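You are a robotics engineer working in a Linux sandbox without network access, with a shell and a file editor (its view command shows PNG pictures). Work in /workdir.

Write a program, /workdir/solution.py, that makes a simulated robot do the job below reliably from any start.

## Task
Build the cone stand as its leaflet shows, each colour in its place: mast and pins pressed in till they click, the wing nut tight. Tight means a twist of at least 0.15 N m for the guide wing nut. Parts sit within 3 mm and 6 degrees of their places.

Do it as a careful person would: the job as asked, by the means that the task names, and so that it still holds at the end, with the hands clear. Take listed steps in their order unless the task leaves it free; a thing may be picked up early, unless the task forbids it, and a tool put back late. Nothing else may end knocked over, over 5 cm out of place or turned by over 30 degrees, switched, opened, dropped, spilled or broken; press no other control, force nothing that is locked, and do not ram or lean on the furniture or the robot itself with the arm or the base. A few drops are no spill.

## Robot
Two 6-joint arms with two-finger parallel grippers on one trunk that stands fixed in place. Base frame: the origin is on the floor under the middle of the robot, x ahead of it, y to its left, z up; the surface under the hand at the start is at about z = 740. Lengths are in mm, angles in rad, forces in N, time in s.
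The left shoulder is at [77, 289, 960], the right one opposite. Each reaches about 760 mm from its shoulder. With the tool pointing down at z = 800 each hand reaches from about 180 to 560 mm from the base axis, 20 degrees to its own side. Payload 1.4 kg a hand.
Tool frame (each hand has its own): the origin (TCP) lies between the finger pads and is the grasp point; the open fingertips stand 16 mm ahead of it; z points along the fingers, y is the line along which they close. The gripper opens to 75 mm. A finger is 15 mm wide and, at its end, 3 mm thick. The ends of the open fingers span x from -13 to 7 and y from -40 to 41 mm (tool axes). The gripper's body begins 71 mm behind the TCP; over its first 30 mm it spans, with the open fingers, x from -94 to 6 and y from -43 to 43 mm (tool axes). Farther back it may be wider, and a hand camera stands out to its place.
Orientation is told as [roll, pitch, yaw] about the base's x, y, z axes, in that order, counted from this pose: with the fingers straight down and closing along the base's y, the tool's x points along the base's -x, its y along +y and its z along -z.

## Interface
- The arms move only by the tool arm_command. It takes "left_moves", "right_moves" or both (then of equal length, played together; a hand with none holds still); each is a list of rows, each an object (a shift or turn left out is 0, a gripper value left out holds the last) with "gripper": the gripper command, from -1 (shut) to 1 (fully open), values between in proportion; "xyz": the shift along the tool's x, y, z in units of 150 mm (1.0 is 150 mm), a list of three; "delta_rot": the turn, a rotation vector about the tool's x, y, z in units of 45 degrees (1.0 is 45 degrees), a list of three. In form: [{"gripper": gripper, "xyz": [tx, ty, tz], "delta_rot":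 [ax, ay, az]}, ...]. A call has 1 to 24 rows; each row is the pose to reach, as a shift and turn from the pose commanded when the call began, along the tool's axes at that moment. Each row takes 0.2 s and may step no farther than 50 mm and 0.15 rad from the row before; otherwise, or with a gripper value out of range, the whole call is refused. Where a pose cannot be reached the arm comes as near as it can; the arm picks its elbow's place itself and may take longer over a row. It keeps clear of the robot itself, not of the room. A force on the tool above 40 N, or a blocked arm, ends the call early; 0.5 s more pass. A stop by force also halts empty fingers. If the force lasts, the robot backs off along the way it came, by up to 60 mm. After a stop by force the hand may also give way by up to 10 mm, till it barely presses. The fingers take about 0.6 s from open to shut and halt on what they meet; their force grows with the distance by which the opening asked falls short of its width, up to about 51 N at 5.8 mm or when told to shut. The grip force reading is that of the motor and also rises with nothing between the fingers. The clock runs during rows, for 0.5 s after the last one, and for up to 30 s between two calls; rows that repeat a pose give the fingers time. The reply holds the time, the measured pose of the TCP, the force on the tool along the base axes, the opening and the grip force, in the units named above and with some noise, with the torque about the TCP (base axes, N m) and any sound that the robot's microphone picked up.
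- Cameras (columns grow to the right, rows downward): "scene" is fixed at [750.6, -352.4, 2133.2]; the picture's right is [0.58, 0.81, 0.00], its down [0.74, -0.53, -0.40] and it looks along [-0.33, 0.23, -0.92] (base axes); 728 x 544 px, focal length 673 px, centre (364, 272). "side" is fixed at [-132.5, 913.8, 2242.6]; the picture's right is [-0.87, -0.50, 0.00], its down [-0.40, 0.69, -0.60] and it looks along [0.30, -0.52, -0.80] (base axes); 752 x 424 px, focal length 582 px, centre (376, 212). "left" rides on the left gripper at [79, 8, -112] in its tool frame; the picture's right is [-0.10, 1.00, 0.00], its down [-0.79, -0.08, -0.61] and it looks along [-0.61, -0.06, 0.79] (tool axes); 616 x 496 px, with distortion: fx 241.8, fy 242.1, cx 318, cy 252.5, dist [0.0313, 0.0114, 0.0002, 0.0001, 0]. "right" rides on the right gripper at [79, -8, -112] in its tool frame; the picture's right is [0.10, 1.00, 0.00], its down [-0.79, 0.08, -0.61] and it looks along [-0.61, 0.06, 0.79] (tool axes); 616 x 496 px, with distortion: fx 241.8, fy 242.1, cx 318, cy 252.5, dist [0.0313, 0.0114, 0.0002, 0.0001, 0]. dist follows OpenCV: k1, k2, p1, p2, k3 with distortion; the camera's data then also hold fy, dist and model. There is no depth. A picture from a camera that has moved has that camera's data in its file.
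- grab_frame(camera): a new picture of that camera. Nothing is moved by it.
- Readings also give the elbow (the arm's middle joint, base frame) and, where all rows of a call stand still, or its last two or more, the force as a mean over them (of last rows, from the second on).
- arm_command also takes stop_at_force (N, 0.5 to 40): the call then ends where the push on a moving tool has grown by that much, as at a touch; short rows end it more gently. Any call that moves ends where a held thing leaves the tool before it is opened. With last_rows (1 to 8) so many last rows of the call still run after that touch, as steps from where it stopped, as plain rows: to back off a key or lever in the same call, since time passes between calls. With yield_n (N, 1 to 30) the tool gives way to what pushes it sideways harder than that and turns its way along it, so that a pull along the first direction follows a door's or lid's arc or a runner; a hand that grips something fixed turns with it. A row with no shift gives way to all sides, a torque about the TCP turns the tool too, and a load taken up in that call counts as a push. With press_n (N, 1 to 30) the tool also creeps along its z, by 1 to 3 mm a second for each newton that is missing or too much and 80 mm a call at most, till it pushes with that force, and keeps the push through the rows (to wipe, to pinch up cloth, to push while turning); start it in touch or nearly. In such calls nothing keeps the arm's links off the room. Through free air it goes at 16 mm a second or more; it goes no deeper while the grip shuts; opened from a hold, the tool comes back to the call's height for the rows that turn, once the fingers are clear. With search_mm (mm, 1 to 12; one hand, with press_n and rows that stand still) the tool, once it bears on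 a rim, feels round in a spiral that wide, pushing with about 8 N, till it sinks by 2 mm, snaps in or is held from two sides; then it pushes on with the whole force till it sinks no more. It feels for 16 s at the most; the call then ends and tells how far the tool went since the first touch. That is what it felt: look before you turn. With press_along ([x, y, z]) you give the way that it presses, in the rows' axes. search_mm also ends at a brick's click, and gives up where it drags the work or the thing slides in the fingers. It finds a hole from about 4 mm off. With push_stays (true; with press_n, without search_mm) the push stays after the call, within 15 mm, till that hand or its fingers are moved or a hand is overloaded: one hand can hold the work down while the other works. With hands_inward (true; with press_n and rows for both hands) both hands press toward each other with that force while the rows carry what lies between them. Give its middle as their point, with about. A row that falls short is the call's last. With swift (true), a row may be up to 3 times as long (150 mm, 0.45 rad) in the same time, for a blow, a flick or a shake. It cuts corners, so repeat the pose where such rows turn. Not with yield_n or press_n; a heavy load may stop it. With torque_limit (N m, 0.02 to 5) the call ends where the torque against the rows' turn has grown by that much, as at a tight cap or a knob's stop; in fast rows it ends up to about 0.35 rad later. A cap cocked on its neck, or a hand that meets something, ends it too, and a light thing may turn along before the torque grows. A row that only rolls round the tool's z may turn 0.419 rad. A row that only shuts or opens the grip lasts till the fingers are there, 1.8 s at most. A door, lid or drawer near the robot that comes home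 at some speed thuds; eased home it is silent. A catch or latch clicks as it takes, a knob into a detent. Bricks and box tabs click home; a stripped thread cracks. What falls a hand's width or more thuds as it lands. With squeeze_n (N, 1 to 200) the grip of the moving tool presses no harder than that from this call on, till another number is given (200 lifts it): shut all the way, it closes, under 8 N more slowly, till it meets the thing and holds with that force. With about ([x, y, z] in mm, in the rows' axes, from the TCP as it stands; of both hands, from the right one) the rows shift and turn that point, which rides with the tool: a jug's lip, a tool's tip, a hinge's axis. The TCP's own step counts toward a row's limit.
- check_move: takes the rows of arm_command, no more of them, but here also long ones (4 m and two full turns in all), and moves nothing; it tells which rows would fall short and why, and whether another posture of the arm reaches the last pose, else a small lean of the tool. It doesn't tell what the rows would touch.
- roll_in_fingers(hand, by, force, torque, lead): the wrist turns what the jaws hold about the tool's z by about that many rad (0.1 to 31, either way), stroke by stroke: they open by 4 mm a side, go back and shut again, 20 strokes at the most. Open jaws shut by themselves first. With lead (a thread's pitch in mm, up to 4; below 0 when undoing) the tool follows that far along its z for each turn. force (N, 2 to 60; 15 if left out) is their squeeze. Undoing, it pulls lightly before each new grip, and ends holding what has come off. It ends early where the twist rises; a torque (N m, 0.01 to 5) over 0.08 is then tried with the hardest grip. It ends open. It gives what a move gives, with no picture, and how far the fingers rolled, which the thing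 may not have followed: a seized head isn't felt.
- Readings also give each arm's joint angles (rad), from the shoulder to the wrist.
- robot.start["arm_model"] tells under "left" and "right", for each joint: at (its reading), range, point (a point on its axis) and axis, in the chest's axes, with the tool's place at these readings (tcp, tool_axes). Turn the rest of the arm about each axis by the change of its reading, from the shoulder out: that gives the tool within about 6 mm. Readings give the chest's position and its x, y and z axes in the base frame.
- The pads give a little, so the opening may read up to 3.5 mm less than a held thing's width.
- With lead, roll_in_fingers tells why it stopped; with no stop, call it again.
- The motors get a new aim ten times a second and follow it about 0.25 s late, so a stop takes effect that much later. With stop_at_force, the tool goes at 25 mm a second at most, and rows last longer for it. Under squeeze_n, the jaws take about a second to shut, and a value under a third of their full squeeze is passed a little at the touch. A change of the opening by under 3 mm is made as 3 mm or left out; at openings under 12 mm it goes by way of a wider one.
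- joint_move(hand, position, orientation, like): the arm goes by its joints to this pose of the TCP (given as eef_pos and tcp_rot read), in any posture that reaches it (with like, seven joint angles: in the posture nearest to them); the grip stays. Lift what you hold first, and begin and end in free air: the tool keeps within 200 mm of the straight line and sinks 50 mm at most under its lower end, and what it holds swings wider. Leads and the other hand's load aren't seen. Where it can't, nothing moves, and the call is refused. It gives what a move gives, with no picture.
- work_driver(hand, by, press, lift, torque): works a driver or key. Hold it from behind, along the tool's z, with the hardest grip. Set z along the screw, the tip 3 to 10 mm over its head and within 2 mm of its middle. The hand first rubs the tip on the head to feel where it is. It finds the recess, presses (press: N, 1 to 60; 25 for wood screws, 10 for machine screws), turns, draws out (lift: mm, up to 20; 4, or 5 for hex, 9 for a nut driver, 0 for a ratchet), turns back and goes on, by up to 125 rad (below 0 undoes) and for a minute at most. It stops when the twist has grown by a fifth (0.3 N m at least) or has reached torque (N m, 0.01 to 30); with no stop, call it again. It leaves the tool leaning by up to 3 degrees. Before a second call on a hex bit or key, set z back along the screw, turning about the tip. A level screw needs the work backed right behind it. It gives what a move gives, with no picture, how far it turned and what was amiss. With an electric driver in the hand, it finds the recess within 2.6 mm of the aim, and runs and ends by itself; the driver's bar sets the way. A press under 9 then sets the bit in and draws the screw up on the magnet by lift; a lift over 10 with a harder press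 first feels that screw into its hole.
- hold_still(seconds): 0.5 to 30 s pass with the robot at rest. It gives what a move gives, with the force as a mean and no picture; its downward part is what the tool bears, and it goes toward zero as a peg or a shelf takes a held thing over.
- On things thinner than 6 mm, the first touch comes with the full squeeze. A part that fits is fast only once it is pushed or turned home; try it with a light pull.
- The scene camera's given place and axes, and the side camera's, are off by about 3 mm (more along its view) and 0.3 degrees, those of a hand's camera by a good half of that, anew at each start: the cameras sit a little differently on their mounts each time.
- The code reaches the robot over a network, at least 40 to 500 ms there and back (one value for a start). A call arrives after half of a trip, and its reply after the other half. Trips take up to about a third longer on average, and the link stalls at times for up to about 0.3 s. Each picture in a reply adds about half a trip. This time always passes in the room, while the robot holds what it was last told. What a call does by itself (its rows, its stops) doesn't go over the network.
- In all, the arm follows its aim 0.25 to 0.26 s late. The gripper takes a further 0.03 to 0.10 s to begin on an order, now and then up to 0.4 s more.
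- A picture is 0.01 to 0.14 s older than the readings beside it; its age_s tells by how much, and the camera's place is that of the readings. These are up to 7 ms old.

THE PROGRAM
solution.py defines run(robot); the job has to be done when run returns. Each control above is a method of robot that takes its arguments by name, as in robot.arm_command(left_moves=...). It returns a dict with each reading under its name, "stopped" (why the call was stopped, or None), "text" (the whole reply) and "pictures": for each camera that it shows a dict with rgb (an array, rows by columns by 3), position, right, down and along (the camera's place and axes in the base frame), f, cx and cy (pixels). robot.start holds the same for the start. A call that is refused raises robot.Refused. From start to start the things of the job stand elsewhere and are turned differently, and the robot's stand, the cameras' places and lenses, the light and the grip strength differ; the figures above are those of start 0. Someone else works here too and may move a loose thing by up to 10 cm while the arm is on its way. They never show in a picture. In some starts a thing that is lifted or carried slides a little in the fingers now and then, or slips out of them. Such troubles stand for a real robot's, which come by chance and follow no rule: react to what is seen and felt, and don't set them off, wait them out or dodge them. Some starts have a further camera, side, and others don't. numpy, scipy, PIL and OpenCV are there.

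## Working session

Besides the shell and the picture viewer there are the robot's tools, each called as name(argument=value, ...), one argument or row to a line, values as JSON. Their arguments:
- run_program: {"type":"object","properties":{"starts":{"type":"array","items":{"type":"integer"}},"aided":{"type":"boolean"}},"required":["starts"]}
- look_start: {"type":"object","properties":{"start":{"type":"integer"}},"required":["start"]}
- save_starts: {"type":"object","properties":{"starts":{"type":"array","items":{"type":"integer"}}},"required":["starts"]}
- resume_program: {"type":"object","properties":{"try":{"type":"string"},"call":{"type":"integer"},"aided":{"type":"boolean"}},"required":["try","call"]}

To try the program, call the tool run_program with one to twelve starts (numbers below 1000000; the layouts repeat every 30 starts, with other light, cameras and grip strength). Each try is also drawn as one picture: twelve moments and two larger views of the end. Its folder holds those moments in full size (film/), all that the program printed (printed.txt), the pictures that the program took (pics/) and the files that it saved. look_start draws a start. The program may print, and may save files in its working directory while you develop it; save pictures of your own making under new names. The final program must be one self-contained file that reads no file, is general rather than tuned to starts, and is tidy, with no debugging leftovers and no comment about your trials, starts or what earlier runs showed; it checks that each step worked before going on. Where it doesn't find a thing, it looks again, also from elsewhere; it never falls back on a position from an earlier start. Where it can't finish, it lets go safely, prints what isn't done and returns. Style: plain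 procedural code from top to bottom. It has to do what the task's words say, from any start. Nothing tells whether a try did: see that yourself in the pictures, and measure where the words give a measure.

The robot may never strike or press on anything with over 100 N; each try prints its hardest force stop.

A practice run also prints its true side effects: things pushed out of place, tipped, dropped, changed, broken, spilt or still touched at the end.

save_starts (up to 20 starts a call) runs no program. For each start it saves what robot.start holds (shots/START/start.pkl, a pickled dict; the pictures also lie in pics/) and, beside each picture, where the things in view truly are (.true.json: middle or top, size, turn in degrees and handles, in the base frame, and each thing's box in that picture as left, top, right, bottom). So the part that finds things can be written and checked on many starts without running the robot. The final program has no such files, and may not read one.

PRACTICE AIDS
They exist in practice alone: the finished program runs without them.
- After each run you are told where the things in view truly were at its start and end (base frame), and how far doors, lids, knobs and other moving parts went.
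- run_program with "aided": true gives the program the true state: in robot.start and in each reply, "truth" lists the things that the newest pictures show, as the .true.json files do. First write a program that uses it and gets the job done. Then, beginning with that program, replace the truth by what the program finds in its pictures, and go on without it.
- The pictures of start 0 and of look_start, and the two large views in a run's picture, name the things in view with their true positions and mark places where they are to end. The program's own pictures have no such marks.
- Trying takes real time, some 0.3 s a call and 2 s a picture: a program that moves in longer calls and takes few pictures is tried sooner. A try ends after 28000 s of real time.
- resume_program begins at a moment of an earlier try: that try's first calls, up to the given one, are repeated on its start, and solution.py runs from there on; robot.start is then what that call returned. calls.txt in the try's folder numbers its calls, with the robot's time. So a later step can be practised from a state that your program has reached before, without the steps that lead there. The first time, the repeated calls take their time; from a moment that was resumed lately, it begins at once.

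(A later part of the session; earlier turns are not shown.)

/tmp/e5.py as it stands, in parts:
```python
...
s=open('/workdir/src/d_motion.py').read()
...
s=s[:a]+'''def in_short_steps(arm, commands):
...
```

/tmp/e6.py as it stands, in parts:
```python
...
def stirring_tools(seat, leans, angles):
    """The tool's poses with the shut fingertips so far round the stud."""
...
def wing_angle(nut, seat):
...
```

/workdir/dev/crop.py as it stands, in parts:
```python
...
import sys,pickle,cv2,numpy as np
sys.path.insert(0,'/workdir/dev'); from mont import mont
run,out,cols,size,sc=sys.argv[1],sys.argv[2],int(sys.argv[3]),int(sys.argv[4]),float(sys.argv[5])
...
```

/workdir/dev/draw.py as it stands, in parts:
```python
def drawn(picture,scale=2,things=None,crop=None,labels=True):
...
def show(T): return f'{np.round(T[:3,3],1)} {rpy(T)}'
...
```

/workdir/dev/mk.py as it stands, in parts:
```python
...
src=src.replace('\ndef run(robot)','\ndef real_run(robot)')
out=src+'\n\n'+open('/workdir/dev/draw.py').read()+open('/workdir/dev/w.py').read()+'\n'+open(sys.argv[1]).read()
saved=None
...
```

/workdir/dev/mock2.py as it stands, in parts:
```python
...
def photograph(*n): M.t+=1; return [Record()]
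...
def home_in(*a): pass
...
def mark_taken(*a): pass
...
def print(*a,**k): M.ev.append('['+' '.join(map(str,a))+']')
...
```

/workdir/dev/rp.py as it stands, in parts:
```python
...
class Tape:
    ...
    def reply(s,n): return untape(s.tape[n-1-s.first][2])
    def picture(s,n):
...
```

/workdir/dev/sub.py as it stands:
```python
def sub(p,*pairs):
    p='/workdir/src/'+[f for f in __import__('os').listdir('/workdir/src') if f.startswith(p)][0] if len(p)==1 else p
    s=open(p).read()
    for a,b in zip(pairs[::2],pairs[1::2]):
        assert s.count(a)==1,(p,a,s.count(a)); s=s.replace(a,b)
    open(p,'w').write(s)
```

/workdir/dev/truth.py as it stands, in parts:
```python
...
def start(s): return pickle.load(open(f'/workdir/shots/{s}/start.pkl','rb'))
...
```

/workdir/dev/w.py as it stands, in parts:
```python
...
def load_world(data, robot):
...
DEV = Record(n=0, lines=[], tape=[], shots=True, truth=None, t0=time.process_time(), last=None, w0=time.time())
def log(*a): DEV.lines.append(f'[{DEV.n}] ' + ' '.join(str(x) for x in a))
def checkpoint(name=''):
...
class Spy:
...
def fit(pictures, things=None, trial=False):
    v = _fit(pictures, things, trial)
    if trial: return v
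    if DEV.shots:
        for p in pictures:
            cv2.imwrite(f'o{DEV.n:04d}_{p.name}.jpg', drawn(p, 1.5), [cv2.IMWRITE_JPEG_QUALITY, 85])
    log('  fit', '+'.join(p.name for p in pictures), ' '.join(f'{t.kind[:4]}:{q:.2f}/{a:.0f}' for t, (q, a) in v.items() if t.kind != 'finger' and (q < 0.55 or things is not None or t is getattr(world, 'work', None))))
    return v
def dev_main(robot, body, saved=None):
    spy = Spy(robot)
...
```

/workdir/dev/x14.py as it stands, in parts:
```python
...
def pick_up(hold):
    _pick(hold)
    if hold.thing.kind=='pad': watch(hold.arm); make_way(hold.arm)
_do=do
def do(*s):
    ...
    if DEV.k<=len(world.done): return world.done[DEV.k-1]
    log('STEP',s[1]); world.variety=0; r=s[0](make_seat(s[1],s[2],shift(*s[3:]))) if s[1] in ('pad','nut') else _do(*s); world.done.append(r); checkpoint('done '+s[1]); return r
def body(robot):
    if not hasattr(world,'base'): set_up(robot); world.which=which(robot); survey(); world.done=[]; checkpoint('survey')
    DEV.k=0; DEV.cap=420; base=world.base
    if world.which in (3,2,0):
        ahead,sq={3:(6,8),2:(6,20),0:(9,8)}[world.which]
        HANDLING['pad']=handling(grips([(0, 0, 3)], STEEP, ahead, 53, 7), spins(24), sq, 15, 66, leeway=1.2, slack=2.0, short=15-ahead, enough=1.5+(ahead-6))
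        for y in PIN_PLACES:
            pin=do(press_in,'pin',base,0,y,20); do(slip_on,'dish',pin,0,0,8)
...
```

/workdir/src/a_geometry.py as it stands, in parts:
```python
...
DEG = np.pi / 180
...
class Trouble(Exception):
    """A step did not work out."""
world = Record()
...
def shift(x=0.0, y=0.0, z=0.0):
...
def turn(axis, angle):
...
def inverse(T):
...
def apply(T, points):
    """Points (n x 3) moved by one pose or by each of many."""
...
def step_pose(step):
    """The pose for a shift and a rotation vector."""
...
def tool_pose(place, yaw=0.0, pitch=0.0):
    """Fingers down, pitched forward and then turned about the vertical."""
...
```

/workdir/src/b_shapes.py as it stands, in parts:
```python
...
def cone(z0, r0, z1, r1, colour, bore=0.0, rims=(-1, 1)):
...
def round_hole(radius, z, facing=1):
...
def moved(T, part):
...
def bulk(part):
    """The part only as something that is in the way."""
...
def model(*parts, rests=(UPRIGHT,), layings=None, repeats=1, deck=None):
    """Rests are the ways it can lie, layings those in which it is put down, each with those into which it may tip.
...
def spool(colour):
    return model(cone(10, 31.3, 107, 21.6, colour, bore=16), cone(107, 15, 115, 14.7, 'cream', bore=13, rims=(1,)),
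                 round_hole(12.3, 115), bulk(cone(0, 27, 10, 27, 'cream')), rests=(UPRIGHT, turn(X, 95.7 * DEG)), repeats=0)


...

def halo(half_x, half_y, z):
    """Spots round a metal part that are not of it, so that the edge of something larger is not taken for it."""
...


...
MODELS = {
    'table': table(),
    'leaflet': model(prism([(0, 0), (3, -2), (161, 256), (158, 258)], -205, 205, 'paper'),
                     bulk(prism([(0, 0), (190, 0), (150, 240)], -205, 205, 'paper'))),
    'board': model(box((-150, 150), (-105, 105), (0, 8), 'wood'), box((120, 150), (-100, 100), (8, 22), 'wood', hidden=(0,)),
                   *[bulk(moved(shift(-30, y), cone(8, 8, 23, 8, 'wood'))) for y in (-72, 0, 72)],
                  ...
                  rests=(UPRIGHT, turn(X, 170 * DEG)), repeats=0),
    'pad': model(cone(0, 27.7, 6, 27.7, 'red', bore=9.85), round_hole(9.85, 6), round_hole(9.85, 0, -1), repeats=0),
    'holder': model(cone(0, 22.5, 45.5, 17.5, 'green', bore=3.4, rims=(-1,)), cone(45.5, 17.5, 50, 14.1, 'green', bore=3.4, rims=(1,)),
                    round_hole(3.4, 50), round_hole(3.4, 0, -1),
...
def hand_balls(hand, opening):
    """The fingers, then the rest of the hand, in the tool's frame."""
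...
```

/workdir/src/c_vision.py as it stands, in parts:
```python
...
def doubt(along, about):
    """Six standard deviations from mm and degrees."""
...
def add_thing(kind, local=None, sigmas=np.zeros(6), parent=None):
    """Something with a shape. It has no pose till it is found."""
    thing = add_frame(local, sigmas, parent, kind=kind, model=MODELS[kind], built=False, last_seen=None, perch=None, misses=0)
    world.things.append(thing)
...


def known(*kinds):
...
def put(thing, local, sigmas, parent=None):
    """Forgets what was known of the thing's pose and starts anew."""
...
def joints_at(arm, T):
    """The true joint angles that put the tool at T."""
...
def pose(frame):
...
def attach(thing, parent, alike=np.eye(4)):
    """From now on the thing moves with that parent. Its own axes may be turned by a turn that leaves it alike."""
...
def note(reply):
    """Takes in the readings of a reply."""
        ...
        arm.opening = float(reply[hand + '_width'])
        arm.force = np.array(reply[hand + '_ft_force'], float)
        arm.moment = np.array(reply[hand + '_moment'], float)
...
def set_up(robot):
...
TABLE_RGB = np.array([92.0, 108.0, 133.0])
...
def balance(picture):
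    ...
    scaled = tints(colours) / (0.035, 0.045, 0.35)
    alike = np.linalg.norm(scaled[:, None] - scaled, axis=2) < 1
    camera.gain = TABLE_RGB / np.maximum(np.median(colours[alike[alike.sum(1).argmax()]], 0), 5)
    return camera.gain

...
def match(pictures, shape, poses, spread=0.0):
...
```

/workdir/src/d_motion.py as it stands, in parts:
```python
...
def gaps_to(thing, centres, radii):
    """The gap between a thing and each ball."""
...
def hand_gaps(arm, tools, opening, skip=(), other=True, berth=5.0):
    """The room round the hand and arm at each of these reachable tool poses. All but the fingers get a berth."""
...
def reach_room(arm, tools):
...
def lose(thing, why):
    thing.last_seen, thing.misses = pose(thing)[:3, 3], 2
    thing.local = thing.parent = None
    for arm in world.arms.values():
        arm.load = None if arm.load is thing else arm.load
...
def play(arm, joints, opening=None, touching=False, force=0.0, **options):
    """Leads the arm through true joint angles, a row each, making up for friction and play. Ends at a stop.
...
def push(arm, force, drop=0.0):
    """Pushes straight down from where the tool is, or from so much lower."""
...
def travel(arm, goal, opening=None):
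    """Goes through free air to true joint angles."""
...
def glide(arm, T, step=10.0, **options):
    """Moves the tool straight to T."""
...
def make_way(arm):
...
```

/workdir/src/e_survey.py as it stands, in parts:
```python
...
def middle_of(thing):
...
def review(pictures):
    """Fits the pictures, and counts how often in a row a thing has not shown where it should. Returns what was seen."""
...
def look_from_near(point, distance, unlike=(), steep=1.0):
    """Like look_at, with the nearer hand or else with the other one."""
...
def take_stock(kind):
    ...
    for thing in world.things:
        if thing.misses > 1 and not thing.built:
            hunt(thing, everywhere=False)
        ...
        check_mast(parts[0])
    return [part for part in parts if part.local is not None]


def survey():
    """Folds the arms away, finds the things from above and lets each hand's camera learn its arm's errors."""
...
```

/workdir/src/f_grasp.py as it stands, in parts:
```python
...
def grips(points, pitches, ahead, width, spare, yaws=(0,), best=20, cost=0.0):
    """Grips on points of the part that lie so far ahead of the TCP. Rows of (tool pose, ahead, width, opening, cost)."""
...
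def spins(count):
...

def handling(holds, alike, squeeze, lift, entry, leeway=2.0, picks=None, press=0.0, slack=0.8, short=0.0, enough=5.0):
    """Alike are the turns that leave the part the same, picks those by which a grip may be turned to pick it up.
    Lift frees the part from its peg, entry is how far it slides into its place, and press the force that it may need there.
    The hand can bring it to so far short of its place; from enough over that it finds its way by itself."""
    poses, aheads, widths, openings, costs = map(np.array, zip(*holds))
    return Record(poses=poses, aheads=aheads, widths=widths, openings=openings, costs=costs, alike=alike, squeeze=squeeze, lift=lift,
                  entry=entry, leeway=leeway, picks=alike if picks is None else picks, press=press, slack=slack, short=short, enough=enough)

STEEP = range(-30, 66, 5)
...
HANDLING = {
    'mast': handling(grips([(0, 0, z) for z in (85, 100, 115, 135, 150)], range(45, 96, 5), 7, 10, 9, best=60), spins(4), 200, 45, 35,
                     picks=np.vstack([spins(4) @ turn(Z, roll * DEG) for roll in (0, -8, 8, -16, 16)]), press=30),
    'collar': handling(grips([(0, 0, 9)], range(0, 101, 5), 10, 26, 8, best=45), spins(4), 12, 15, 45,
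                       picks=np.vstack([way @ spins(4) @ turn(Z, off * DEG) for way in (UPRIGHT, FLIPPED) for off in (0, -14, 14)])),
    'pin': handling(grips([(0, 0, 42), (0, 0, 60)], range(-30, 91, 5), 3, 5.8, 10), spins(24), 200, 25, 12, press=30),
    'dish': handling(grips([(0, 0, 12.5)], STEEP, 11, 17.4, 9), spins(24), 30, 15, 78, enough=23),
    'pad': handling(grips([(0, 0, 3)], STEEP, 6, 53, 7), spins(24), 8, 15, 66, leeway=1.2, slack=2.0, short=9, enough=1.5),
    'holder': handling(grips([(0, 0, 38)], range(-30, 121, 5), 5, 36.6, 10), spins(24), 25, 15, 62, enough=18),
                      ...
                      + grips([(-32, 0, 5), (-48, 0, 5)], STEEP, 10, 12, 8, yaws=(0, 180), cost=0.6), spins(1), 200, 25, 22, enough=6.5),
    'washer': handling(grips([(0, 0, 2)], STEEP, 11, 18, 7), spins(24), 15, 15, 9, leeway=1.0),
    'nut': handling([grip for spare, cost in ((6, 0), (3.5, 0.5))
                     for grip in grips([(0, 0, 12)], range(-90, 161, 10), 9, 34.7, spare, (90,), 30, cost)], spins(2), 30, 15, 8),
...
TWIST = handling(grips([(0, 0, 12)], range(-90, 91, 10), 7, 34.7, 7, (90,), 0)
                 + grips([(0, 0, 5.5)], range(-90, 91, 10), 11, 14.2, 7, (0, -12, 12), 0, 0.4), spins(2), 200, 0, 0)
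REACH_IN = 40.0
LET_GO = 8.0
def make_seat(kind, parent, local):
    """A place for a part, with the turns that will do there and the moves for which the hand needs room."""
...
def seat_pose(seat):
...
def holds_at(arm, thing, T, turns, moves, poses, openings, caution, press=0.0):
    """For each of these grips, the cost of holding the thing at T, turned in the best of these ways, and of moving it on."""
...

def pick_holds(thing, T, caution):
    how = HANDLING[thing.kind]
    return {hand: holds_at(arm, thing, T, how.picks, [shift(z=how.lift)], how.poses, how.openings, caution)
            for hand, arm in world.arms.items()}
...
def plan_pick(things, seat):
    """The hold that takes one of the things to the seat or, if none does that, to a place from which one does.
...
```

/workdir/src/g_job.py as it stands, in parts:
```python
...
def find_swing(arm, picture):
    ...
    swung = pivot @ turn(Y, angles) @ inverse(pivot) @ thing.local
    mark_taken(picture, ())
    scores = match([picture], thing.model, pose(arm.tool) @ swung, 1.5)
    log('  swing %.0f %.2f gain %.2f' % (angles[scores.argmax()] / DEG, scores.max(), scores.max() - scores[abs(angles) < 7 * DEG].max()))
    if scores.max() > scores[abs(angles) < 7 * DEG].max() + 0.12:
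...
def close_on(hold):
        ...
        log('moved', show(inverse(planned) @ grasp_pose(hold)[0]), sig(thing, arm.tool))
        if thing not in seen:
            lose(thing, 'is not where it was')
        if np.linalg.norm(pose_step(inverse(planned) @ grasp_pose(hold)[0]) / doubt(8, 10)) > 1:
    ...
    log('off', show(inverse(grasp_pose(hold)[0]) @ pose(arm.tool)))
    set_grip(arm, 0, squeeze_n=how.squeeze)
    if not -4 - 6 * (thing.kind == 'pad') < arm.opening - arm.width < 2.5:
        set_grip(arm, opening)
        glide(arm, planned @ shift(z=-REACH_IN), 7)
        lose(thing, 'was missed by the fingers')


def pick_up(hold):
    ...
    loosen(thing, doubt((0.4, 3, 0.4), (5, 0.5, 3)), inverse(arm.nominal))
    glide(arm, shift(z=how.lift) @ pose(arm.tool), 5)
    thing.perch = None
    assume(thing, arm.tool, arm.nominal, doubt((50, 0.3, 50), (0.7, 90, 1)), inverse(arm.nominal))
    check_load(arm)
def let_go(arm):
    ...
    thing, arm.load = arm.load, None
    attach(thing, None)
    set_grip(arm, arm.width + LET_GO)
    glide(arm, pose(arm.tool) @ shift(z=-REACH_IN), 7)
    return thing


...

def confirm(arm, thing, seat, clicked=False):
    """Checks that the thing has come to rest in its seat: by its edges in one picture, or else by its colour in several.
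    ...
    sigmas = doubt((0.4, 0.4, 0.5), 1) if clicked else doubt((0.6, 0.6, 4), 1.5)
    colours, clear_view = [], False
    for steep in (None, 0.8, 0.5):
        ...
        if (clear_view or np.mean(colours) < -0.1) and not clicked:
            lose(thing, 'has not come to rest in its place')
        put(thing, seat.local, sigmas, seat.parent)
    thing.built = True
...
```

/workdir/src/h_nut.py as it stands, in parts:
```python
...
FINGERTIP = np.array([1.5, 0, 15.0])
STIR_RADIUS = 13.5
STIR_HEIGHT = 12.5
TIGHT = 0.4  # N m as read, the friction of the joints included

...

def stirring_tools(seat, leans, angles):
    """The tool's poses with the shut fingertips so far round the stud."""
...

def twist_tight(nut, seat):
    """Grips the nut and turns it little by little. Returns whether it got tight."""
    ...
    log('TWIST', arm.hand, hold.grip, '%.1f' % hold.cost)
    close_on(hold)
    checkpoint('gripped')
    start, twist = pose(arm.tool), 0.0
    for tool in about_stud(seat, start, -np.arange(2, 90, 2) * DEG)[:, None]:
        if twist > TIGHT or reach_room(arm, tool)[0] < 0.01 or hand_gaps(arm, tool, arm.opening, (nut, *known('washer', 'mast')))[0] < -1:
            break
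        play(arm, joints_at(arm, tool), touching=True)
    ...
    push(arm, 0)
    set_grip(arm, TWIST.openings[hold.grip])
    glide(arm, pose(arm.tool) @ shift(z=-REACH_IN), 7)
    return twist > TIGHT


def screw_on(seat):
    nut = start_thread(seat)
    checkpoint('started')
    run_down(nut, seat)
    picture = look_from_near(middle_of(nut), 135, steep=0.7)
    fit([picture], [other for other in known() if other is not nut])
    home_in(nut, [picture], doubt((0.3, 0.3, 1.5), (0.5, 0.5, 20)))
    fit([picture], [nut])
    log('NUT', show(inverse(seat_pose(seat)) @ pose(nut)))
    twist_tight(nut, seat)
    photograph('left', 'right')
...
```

View /tmp/a.png

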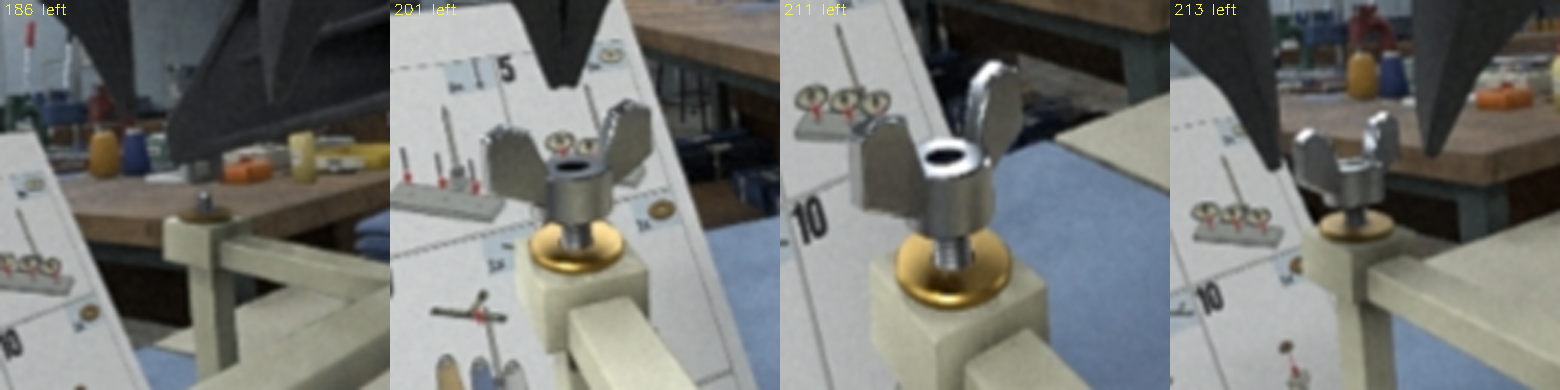

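```bash
cd /workdir && cat > /tmp/p.py <<'EOF'
import sys; sys.path.insert(0,'/workdir/dev'); import rp,glob,copy
DEV.shots=False
t=ck('/workdir/runs/033_start6/ck_0206.bin'); nut=known('nut')[0]; arm=world.arms['left']; seat=make_seat('nut',nut.parent,shift(z=229))
print('nut',show(nut.local),'wing',wing_angle(nut,seat)/DEG)
def rep(tool,tag):
    b=hand_balls('left',0); c=apply(tool,b[:,:3]); g=gaps_to(nut,c,b[:,3]); i=g.argmin(); tip=apply(inverse(seat_pose(seat))@tool,FINGERTIP[None])[0]
    print(tag,'tip',tip,'ang %.0f'%(np.arctan2(tip[1],tip[0])/DEG),'gap %.1f'%g[i],'ball',b[i],'in nut',apply(inverse(pose(nut)),c[i][None])[0])
rep(pose(arm.tool),'start')
lean=tool_pose((0,0,0),345*DEG,50*DEG); a0=wing_angle(nut,seat)+np.pi/2
for k in range(0,91,15): rep(stirring_tools(seat,lean,a0-k*DEG),k)
note(t.reply(207)); rep(pose(arm.tool),'end')
for n in (211,213,215):
    note(t.reply(n-1)); p=t.picture(n); fit([p],[x for x in known() if x is not nut]); mark_taken(p,())
    A,H=np.meshgrid(np.arange(-90,90,3),np.arange(-1,9,0.5)); s=match([p],nut.model,seat_pose(seat)@shift(z=H.ravel())@turn(Z,A.ravel()*DEG)); i=np.argsort(-s)[:3]; print(n,A.ravel()[i],H.ravel()[i],s[i])
EOF
OMP_NUM_THREADS=1 python3 /tmp/p.py
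```

```text
nut [ -1.    0.  236.3] [  0.2   0.3 -95.8] wing -95.82907765660399
start tip [14.85 -1.56 15.32] ang -6 gap 1.3 ball [ 4.   -2.29 10.    2.  ] in nut [ 1.31 10.26  9.24]
0 tip [13.43 -1.37 12.5 ] ang -6 gap -0.6 ball [3.6  2.63 5.   2.4 ] in nut [-4.16  6.1   9.97]
15 tip [12.62 -4.8  12.5 ] ang -21 gap -0.6 ball [3.6  2.63 5.   2.4 ] in nut [-0.67  5.65  9.99]
30 tip [10.95 -7.9  12.5 ] ang -36 gap -1.3 ball [ 3.2  -3.12 -1.    2.8 ] in nut [ 7.55 -0.89 14.22]
45 tip [  8.53 -10.47  12.5 ] ang -51 gap -3.3 ball [ 3.6  -2.63  5.    2.4 ] in nut [10.58  1.31 10.07]
60 tip [  5.53 -12.32  12.5 ] ang -66 gap -3.2 ball [ 3.6  -2.63  5.    2.4 ] in nut [12.72 -1.48 10.09]
75 tip [  2.15 -13.33  12.5 ] ang -81 gap -4.6 ball [-3.75 -2.63  5.    2.4 ] in nut [14.79 -0.05 15.73]
90 tip [ -1.37 -13.43  12.5 ] ang -96 gap -3.7 ball [-1.36  2.29 10.    2.  ] in nut [10.79 -0.52 10.66]
end tip [ 9.18 -6.01 18.13] ang -33 gap 0.3 ball [ 4.3   1.95 14.3   1.7 ] in nut [2.66 8.83 9.06]
211 [-75  81  78] [7. 7. 7.] [0.37 0.35 0.34]
213 [-42 -39 -42] [5.5 6.  6. ] [0.22 0.22 0.22]
215 [-42 -78 -75] [6. 6. 6.] [0.25 0.24 0.24]
```

```bash
cd /workdir && ls runs/033_start7/ | head -20 | tr '\n' ' '; cat runs/033_start7/printed.txt | tail -3; tail -2 runs/033_start7/log.txt | cut -c1-150; cat /sys/fs/cgroup/memory.events /sys/fs/cgroup/memory.peak 2>/dev/null | tr '\n' ' '; awk '/STEP washer/{f=1} f' runs/033_start22/log.txt | grep -E "PLAN|rel|sink|in hand|TROUBLE|CONFIRM" | cut -c1-100 | head -24; grep -E "CONFIRM" runs/033_start22/log.txt | head -3 | cut -c1-120
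```

```text
calls.txt ck_0019.bin film film.png log.txt o0005_scene.jpg o0008_left.jpg o0010_left.jpg o0012_left.jpg o0015_right.jpg o0017_right.jpg o0019_right.jpg o0020_scene.jpg o0023_left.jpg o0026_right.jpg pics printed.txt solution.py [19]   fit right 
[19] CHECKPOINT survey cpu 33 wall 165
[96] PLAN washer right 17 1.5 [ 379.9 -326.7  765.9] [-179.9   55.1  120. ]
[108] in hand [-1.3 -0.  -0.2] [-0.  -0.2  0.1] [0.69 0.35 0.38 0.86 0.89 0.8 ]
[111] in hand [-1.4  0.  -0.3] [-0.  -0.2  0. ] [0.74 0.37 0.32 0.85 0.94 0.81]
[111] rel [ 1.49  0.58 22.98] [1.01 0.42 0.43 0.86 0.96 1.12]
[113] in hand [-1.5  0.  -0.4] [ 0.  -0.2 -0.1] [0.78 0.38 0.27 0.84 0.98 0.82]
[113] rel [-2.28  1.13 15.85] [1.   0.42 0.36 0.85 1.   1.12]
[119]    sink [-0.99  1.58  5.88]
[121]    sink [2.06 3.16 7.47]
[122] rel [1.61 2.97 8.88] [3.06 2.96 0.82 1.1  1.23 1.12]
[128]    sink [2.81 1.21 7.79]
[135]    sink [-0.8   0.09  7.85]
[137]    sink [0.58 1.15 7.02]
[141]    sink [-3.36 -2.13  8.3 ]
[146]    sink [1.23 2.91 8.99]
[148]    sink [1.21 3.64 6.58]
[150]    sink [1.77 3.45 7.25]
[157]    sink [0.94 1.29 5.26]
[159]    sink [2.55 2.5  5.47]
[166]    sink [-0.28  1.34  7.11]
[173]    sink [1.07 0.49 7.3 ]
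[174] rel [ 0.14 -0.05  8.38] [4.2  4.14 0.89 1.31 1.41 1.12]
[179]    sink [-4.8  -0.59  7.61]
[186]    sink [-0.44 -0.79  5.55]
[188]    sink [ 0.63 -0.39  5.41]
[63] CONFIRM mast 0.84/91 0.57 [0.3 0.3 0.7] [-0.1  0.   0.5] [0.46 0.44 0.57 0.23 0.47 1.14]
[95] CONFIRM guide 0.64/311 0.16 [ 0.5 -0.1 -0.5] [-0.6 -4.2 -1.3] [0.61 0.29 0.55 0.19 0.37 0.8 ]
[299] CONFIRM washer 0.00/0 -0.95 [ 0.2 -0.4 -7.3] [-0.  -0.6  0.3] [0.7  0.7  4.66 1.75 1.75 1.75]
```

```bash
cd /workdir && cat > /tmp/e.py <<'EOF'
import sys; sys.path.insert(0,'/workdir/dev')
from sub import sub
sub('b',"""    return model(cone(10, 31.3, 107, 21.6, colour, bore=16), cone(107, 15, 115, 14.7, 'cream', bore=13, rims=(1,)),
                 round_hole(12.3, 115), bulk(cone(0, 27, 10, 27, 'cream')),""","""    return model(cone(10, 31.3, 107, 21.6, colour, bore=16), cone(107, 15, 115, 14.7, 'cream', bore=13, rims=(1,)),
                 round_hole(12.3, 115), bulk(cone(0, 27, 10, 27, 'cream')),""",
"""def halo(""","""def felt_pad(squashed=1.0):
    \"\"\"In the fingers the pad is oval.\"\"\"
    ring = [cone(0, 27.7, 6, 27.7, 'red', bore=9.85), round_hole(9.85, 6), round_hole(9.85, 0, -1)]
    return model(*[moved(np.diag([1, squashed, 1, 1]), part) if squashed < 1 else part for part in ring], repeats=0)


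def halo(""",
"""    'pad': model(cone(0, 27.7, 6, 27.7, 'red', bore=9.85), round_hole(9.85, 6), round_hole(9.85, 0, -1), repeats=0),
""","""    'pad': felt_pad(), 'held pad': felt_pad(0.945),
""")
sub('c',"""        arm.force = np.array(""","""        arm.grip_force = float(reply[hand + '_finger_force'])
        arm.force = np.array(""",
"last_seen=None, perch=None, misses=0)","last_seen=None, perch=None, misses=0, caught=False)")
sub('d',"""    thing.local = thing.parent = None
""","""    thing.local, thing.parent, thing.model, thing.caught = None, None, MODELS[thing.kind], False
""")
sub('f',"slack=0.8, short=0.0, enough=5.0):","slack=0.8, short=0.0, enough=5.0, pinch=0.0):",
"short=short, enough=enough)","short=short, enough=enough, pinch=pinch)",
"it finds its way by itself.\"\"\"","it finds its way by itself.\n    A soft part is held with the fingers open by pinch.\"\"\"",
"STEEP, 6, 53, 7), spins(24), 8, 15, 66, leeway=1.2, slack=2.0, short=9, enough=1.5),","STEEP, 8, 55, 6), spins(24), 30, 15, 68, leeway=1.2, slack=1.5, short=7, enough=2, pinch=50.5),",
"""    'washer': handling(grips([(0, 0, 2)], STEEP, 11, 18, 7), spins(24), 15, 15, 9, leeway=1.0),
""","""    'washer': handling([grip for pitch in STEEP for grip in grips([(0, 0, 2 + abs(pitch) / 35)], [pitch], 11, 18, 7)],
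                       spins(24), 15, 15, 9, leeway=1.0, enough=6.5),
""",
"""    return {hand: holds_at(arm, thing, T, how.picks, [shift(z=how.lift)],""","""    return {hand: holds_at(arm, thing, T, how.picks, [shift(z=lift_for(thing))],""",
"""def pick_holds(""","""def lift_for(thing):
    return HANDLING[thing.kind].lift + thing.caught * HANDLING[thing.kind].entry


def pick_holds(""")
sub('e',"""    return [part for part in parts if part.local is not None]
""","""    return [part for part in parts if part.caught] or [part for part in parts if part.local is not None]
""","""        if thing.misses > 1 and not thing.built:""","""        if thing.misses > 1 and not thing.built and not thing.caught:""")
sub('g',"""    set_grip(arm, 0, squeeze_n=how.squeeze)
    if not -4 - 6 * (thing.kind == 'pad') < arm.opening - arm.width < 2.5:
        set_grip(arm, opening)
        glide(arm, planned @ shift(z=-REACH_IN), 7)
        lose(thing, 'was missed by the fingers')
""","""    set_grip(arm, how.pinch, squeeze_n=how.squeeze)


def draw_back(arm, opening):
    set_grip(arm, opening)
    glide(arm, pose(arm.tool) @ shift(z=-REACH_IN), 7)
""",
"""    close_on(hold)
    arm.load = thing
""","""    close_on(hold)
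    if not -4 < arm.opening - (how.pinch or arm.width) < 2.5:
        draw_back(arm, how.openings[hold.grip])
        lose(thing, 'was missed by the fingers')
    arm.load, thing.model = thing, MODELS.get('held ' + thing.kind, thing.model)
""",
"""    glide(arm, shift(z=how.lift) @ pose(arm.tool), 5)
    thing.perch = None
""","""    glide(arm, shift(z=lift_for(thing)) @ pose(arm.tool), 5)
    thing.perch, thing.caught = None, False
""",
"""    attach(thing, None)
    set_grip(arm, arm.width + LET_GO)
    glide(arm, pose(arm.tool) @ shift(z=-REACH_IN), 7)
    return thing
""","""    attach(thing, None)
    thing.model = MODELS[thing.kind]
    draw_back(arm, arm.width + LET_GO)
    return thing
""",
"""def confirm(arm""","""def find_caught(thing, seat, pictures):
    \"\"\"Looks for a part that has caught somewhere over its seat, so that it can be taken off again.\"\"\"
    heights = np.repeat(np.arange(2, HANDLING[seat.kind].entry + 8, 2.0), 150)
    steps = world.random.normal(size=(len(heights), 6)) * doubt((2, 2, 1), (10, 10, 0))
    tried = shift(z=heights) @ seat.local @ step_pose(steps)
    for picture in pictures:
        mark_taken(picture, ())
    put(thing, tried[match(pictures, thing.model, pose(seat.parent) @ tried, 2).argmax()], doubt(1, 3), seat.parent)
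    home_in(thing, pictures, doubt(1.5, (5, 5, 1)))
    quality, amount = fit(pictures[-1:], [thing]).get(thing, (0, 0))
    log('CAUGHT?', '%.2f/%.0f' % (quality, amount), show(inverse(seat_pose(seat)) @ pose(thing)))
    attach(thing, None)
    thing.caught = quality > 0.53 and amount > 20
    return thing.caught


def confirm(arm""",
"colours, clear_view = [], False","pictures, colours, clear_view = [], [], False",
"""        mark_taken(picture, ())
        colours.append(""","""        mark_taken(picture, ())
        pictures.append(picture)
        colours.append(""",
"""            lose(thing, 'has not come to rest in its place')
""","""            if find_caught(thing, seat, pictures):
                raise Trouble(f'the {seat.kind} has caught on its way down')
            lose(thing, 'has not come to rest in its place')
""")
s=open('/workdir/src/h_nut.py').read()
a,b=s.index('def stirring_tools'),s.index('def twist_tight')
s=s[:a]+'''def fingertip_tools(seat, lean, points):
    """The tool's poses with the shut fingertips at these points, given ahead and to the left of the stud as the hand faces."""
    return shift(*seat_pose(seat)[:3, 3]) @ turn(Z, lean[0]) @ shift(*np.transpose(points)) @ tool_pose((0, 0, 0), 0, lean[1]) @ shift(*-FINGERTIP)


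def plan_strokes(nut, seat):
    """The arm, and the yaw and pitch of its tool, for stroking the wings round."""
    points = np.vstack([STROKE[-1][-1], STROKE[1][0], STROKE[2][-1], STROKE[0][0], STROKE[0][1], OVER_STROKE])
    plans = []
    for arm in world.arms.values():
        for lean in np.array([(yaw, pitch) for yaw in range(-90, 91, 10) for pitch in range(20, 81, 5)]) * DEG:
            tools = fingertip_tools(seat, lean, points)
            room = reach_room(arm, tools).min()
            gap = hand_gaps(arm, tools, 0, (nut,), other=False).min() if room > 0.02 else 0
            if gap > 2:
                plans.append((0.08 / (room + 0.03) + 1.5 / (gap + 2) + 0.3 * lean[1] + world.variety * world.random.random(), arm, lean))
    if not plans:
        raise Trouble('no hand gets to the nut')
    best = min(plans, key=lambda plan: plan[0])
    log('STIR', best[1].hand, '%.2f' % best[0], best[2] / DEG)
    return best[1:]


def run_down(nut, seat):
    """Strokes the nut round with the shut fingertips, half a turn at a time, till they are held back."""
    arm, lean = plan_strokes(nut, seat)
    make_way(arm)
    arm.opening = 0.0
    travel(arm, joints_at(arm, fingertip_tools(seat, lean, OVER_STROKE)), 0)
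    review(photograph(arm.hand))
    checkpoint('stir')
    for count in range(24 * len(STROKE)):
        points = STROKE[count % len(STROKE)]
        tools = fingertip_tools(seat, lean, np.vstack([points, points[-1]]))
        play(arm, joints_at(arm, tools), touching=True)
        lag = (apply(pose(arm.tool), FINGERTIP[None]) - apply(tools[-1], FINGERTIP[None]))[0] @ turn(Z, lean[0])[:3, :3]
        log('   stir', count // len(STROKE), count % len(STROKE), lag, arm.force)
        if count % len(STROKE) == len(STROKE) - 1 and STIR_PICTURES:
            photograph(arm.hand)
        if np.linalg.norm(lag[:2]) > 7:
            break
    tip = points[-1] + lag
    push(arm, 0)
    glide(arm, shift(z=22) @ pose(arm.tool), 5)
    wing = lean[0] + np.arctan2(tip[Y], tip[X]) - 25 * DEG
    put(nut, inverse(pose(seat.parent)) @ shift(*seat_pose(seat)[:3, 3]) @ turn(Z, wing), doubt((0.4, 0.4, 1), (0.5, 0.5, 12)), seat.parent)
    checkpoint('stirred')


STIR_PICTURES = True


'''+s[b:]
s=s.replace('''STIR_RADIUS = 13.5
STIR_HEIGHT = 12.5
''','''# The fingertip's way, in legs: back and round the wings, in on the right, past the near side and ahead on the left.
STROKE = [np.c_[leg, np.full(len(leg), 12.0)] for leg in (
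    [(-4, 17), (-18, 17), (-27, 6), (-27, -10), (-18, -23), (-6, -24), (-4, -19), (-6, -14), (-10, -10.5)],
    [(-12.5, -7), (-14, -3.5), (-14.5, 0), (-14, 3.5)],
    [(-12.5, 7), (-10, 10.5), (-7, 12.5), (-3.5, 14)],
    [(0, 14.5), (4, 14.5), (8, 14.5), (11, 14.5)])]
OVER_STROKE = np.array([-12, 24, 34.0])
''')
s=s.replace("np.arange(2, 90, 2) * DEG)[:, None]","np.arange(1.5, 90, 1.5) * DEG)[:, None]")
s=s.replace("""    set_grip(arm, TWIST.openings[hold.grip])
    glide(arm, pose(arm.tool) @ shift(z=-REACH_IN), 7)
""","""    draw_back(arm, TWIST.openings[hold.grip])
""")
a=s.index('def screw_on')
s=s[:a]+'''def screw_on(seat):
    nut = start_thread(seat)
    checkpoint('started')
    run_down(nut, seat)
    picture = look_from_near(middle_of(nut), 135, steep=0.7)
    log('NUT', show(inverse(seat_pose(seat)) @ pose(nut)))
    twist_tight(nut, seat)
    photograph('left', 'right')
    return nut
'''
open('/workdir/src/h_nut.py','w').write(s)
sub('f',"grips([(0, 0, 5.5)], range(-90, 91, 10), 11, 14.2, 7, (0, -12, 12), 0, 0.4)","grips([(0, 0, 5.5)], range(-90, 91, 10), 11, 14.2, 14, (0, -12, 12), 0, 0.4)")
sub('g',"""        if thing not in seen:
            lose(thing, 'is not where it was')""","""        if thing not in seen and not thing.built:
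            lose(thing, 'is not where it was')""")
EOF
python3 /tmp/e.py; cat > /tmp/p.py <<'EOF'
import sys; sys.path.insert(0,'/workdir/dev'); import rp,time,resource
DEV.shots=False
M=lambda s:print(s,resource.getrusage(0).ru_maxrss//1024)
M('load'); t=Tape('/workdir/runs/033_start7') if os.path.exists('/workdir/runs/033_start7/tape.pkl') else Tape('/workdir/runs/033_start9'); M('tape')
os.chdir('/tmp/rp'); set_up(Spy(t))
try: survey()
except Done: pass
M('survey')
load_world(open('/workdir/runs/033_start7/ck_0019.bin','rb').read(),None)
for x in world.things: x.caught=False
seat=make_seat('mast',world.base,shift(75,0,11)); plan_pick(known('mast'),seat); M('mast')
plan_pick(known('pin'),make_seat('pin',world.base,shift(0,95,20))); M('pin')
plan_pick(known('holder'),make_seat('holder',world.base,shift(0,95,44))); M('holder')
t=ck('/workdir/runs/033_start6/ck_0197.bin'); nut=known('nut')[0]; seat=make_seat('nut',nut.parent,shift(z=229)); t0=time.time(); plan_strokes(nut,seat); print(DEV.lines[-1],time.time()-t0)
arm,lean=plan_strokes(nut,seat); b=hand_balls('left',0)
for h in (6.5,0):
  # turn the nut ahead of the finger
  wing=200.; o=[]
  for rep in range(2):
    for p in np.vstack(STROKE):
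        c=apply(fingertip_tools(seat,lean,p),b[:,:3]); w0=wing
        while wing>w0-60:
            put(nut,shift(*seat_pose(seat)[:3,3])@shift(z=h)@turn(Z,lean[0]+wing*DEG),np.zeros(6)); g=gaps_to(nut,c,b[:,3]).min()
            if g>0: break
            wing-=1
        o.append('%.0f'%wing)
  print(h,*o)
EOF
OMP_NUM_THREADS=1 python3 /tmp/p.py
```

```text
load 88
tape 102
survey 533
mast 535
pin 600
holder 600
[197] STIR left 0.67 [-20.  60.] 0.6464040279388428
6.5 200 200 200 200 200 200 200 200 191 179 167 153 139 124 108 95 80 64 49 38 32 32 32 32 32 32 32 32 22 11 -1 -13 -27 -41 -56 -72 -85 -100 -116 -131 -142 -148
0 200 200 200 200 200 200 200 200 193 181 168 153 139 124 108 95 80 64 49 38 32 32 32 32 32 32 32 32 22 13 1 -12 -27 -41 -56 -72 -85 -100 -116 -131 -142 -148
```

```bash
cd /workdir && grep -c "held pad" src/b_shapes.py && cat > /tmp/p.py <<'EOF'
import sys; sys.path.insert(0,'/workdir/dev'); import rp,time,resource,tracemalloc
DEV.shots=False
t=Tape('/workdir/runs/033_start9'); os.chdir('/tmp/rp'); tracemalloc.start(); peaks={}
def wrap(name):
    f=globals()[name]
    def g(*a,**k):
        c=tracemalloc.get_traced_memory()[0]; tracemalloc.reset_peak(); r=f(*a,**k); peaks[name]=max(peaks.get(name,0),(tracemalloc.get_traced_memory()[1]-c)>>20); return r
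    globals()[name]=g
for n in ('colour_match','edge_match','hand_gaps','ball_gaps','gaps_to','balance','fit','floor_under','laid_down','hidden_by','develop','reach_room'): wrap(n)
set_up(Spy(t))
try: survey()
except Done: pass
print(peaks,tracemalloc.get_traced_memory()[0]>>20,resource.getrusage(0).ru_maxrss//1024); peaks.clear()
plan_pick(known('pin'),make_seat('pin',world.base,shift(0,95,20)))
print(peaks,resource.getrusage(0).ru_maxrss//1024)
EOF
OMP_NUM_THREADS=1 python3 /tmp/p.py
```

```text
1
{'hidden_by': 2, 'balance': 102, 'develop': 108, 'colour_match': 23, 'edge_match': 22, 'floor_under': 4, 'laid_down': 2, 'fit': 2, 'reach_room': 1, 'gaps_to': 9, 'ball_gaps': 1, 'hand_gaps': 3} 401 532
{'floor_under': 0, 'reach_room': 7, 'gaps_to': 54, 'ball_gaps': 26, 'hand_gaps': 29} 603
```

```bash
cd /workdir && cat > /tmp/e.py <<'EOF'
import sys; sys.path.insert(0,'/workdir/dev')
from sub import sub
sub('c',"""    alike = np.linalg.norm(scaled[:, None] - scaled, axis=2) < 1
    camera.gain = TABLE_RGB / np.maximum(np.median(colours[alike[alike.sum(1).argmax()]], 0), 5)
""","""    alike = max(cKDTree(scaled).query_ball_point(scaled[::3], 1), key=len)
    camera.gain = TABLE_RGB / np.maximum(np.median(colours[alike], 0), 5)
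""")
sub('/workdir/dev/w.py',"""    if trial: return v
    if DEV.shots:
        for p in pictures:
            cv2.imwrite(f'o{DEV.n:04d}_{p.name}.jpg', drawn(p, 1.5), [cv2.IMWRITE_JPEG_QUALITY, 85])
""","""    for p in pictures:
        if DEV.shots and not trial: cv2.imwrite(f'o{DEV.n:04d}_{p.name}.jpg', drawn(p, 1.5), [cv2.IMWRITE_JPEG_QUALITY, 85])
        if not getattr(DEV, 'keep', 0): p.sights = []
    if trial: return v
""")
sub('/workdir/dev/x14.py',"""        ahead,sq={3:(6,8),2:(6,20),0:(9,8)}[world.which]
        HANDLING['pad']=handling(grips([(0, 0, 3)], STEEP, ahead, 53, 7), spins(24), sq, 15, 66, leeway=1.2, slack=2.0, short=15-ahead, enough=1.5+(ahead-6))
""","","    if hold.thing.kind=='pad': watch(hold.arm); make_way(hold.arm)\n","",
"r=s[0](make_seat(s[1],s[2],shift(*s[3:]))) if s[1] in ('pad','nut')","r=s[0](make_seat(s[1],s[2],shift(*s[3:]))) if s[1] in ('nut',)","DEV.cap=420","DEV.cap=330","in (3,2,0)","in (3,2,25)")
EOF
python3 /tmp/e.py; OMP_NUM_THREADS=1 python3 /tmp/p.py; python3 dev/mk.py dev/x14.py
```

```text
{'hidden_by': 2, 'balance': 4, 'develop': 24, 'colour_match': 23, 'edge_match': 22, 'floor_under': 4, 'laid_down': 2, 'fit': 2, 'reach_room': 1, 'gaps_to': 9, 'ball_gaps': 1, 'hand_gaps': 3} 3 255
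{'floor_under': 0, 'reach_room': 7, 'gaps_to': 54, 'ball_gaps': 26, 'hand_gaps': 29} 255
```

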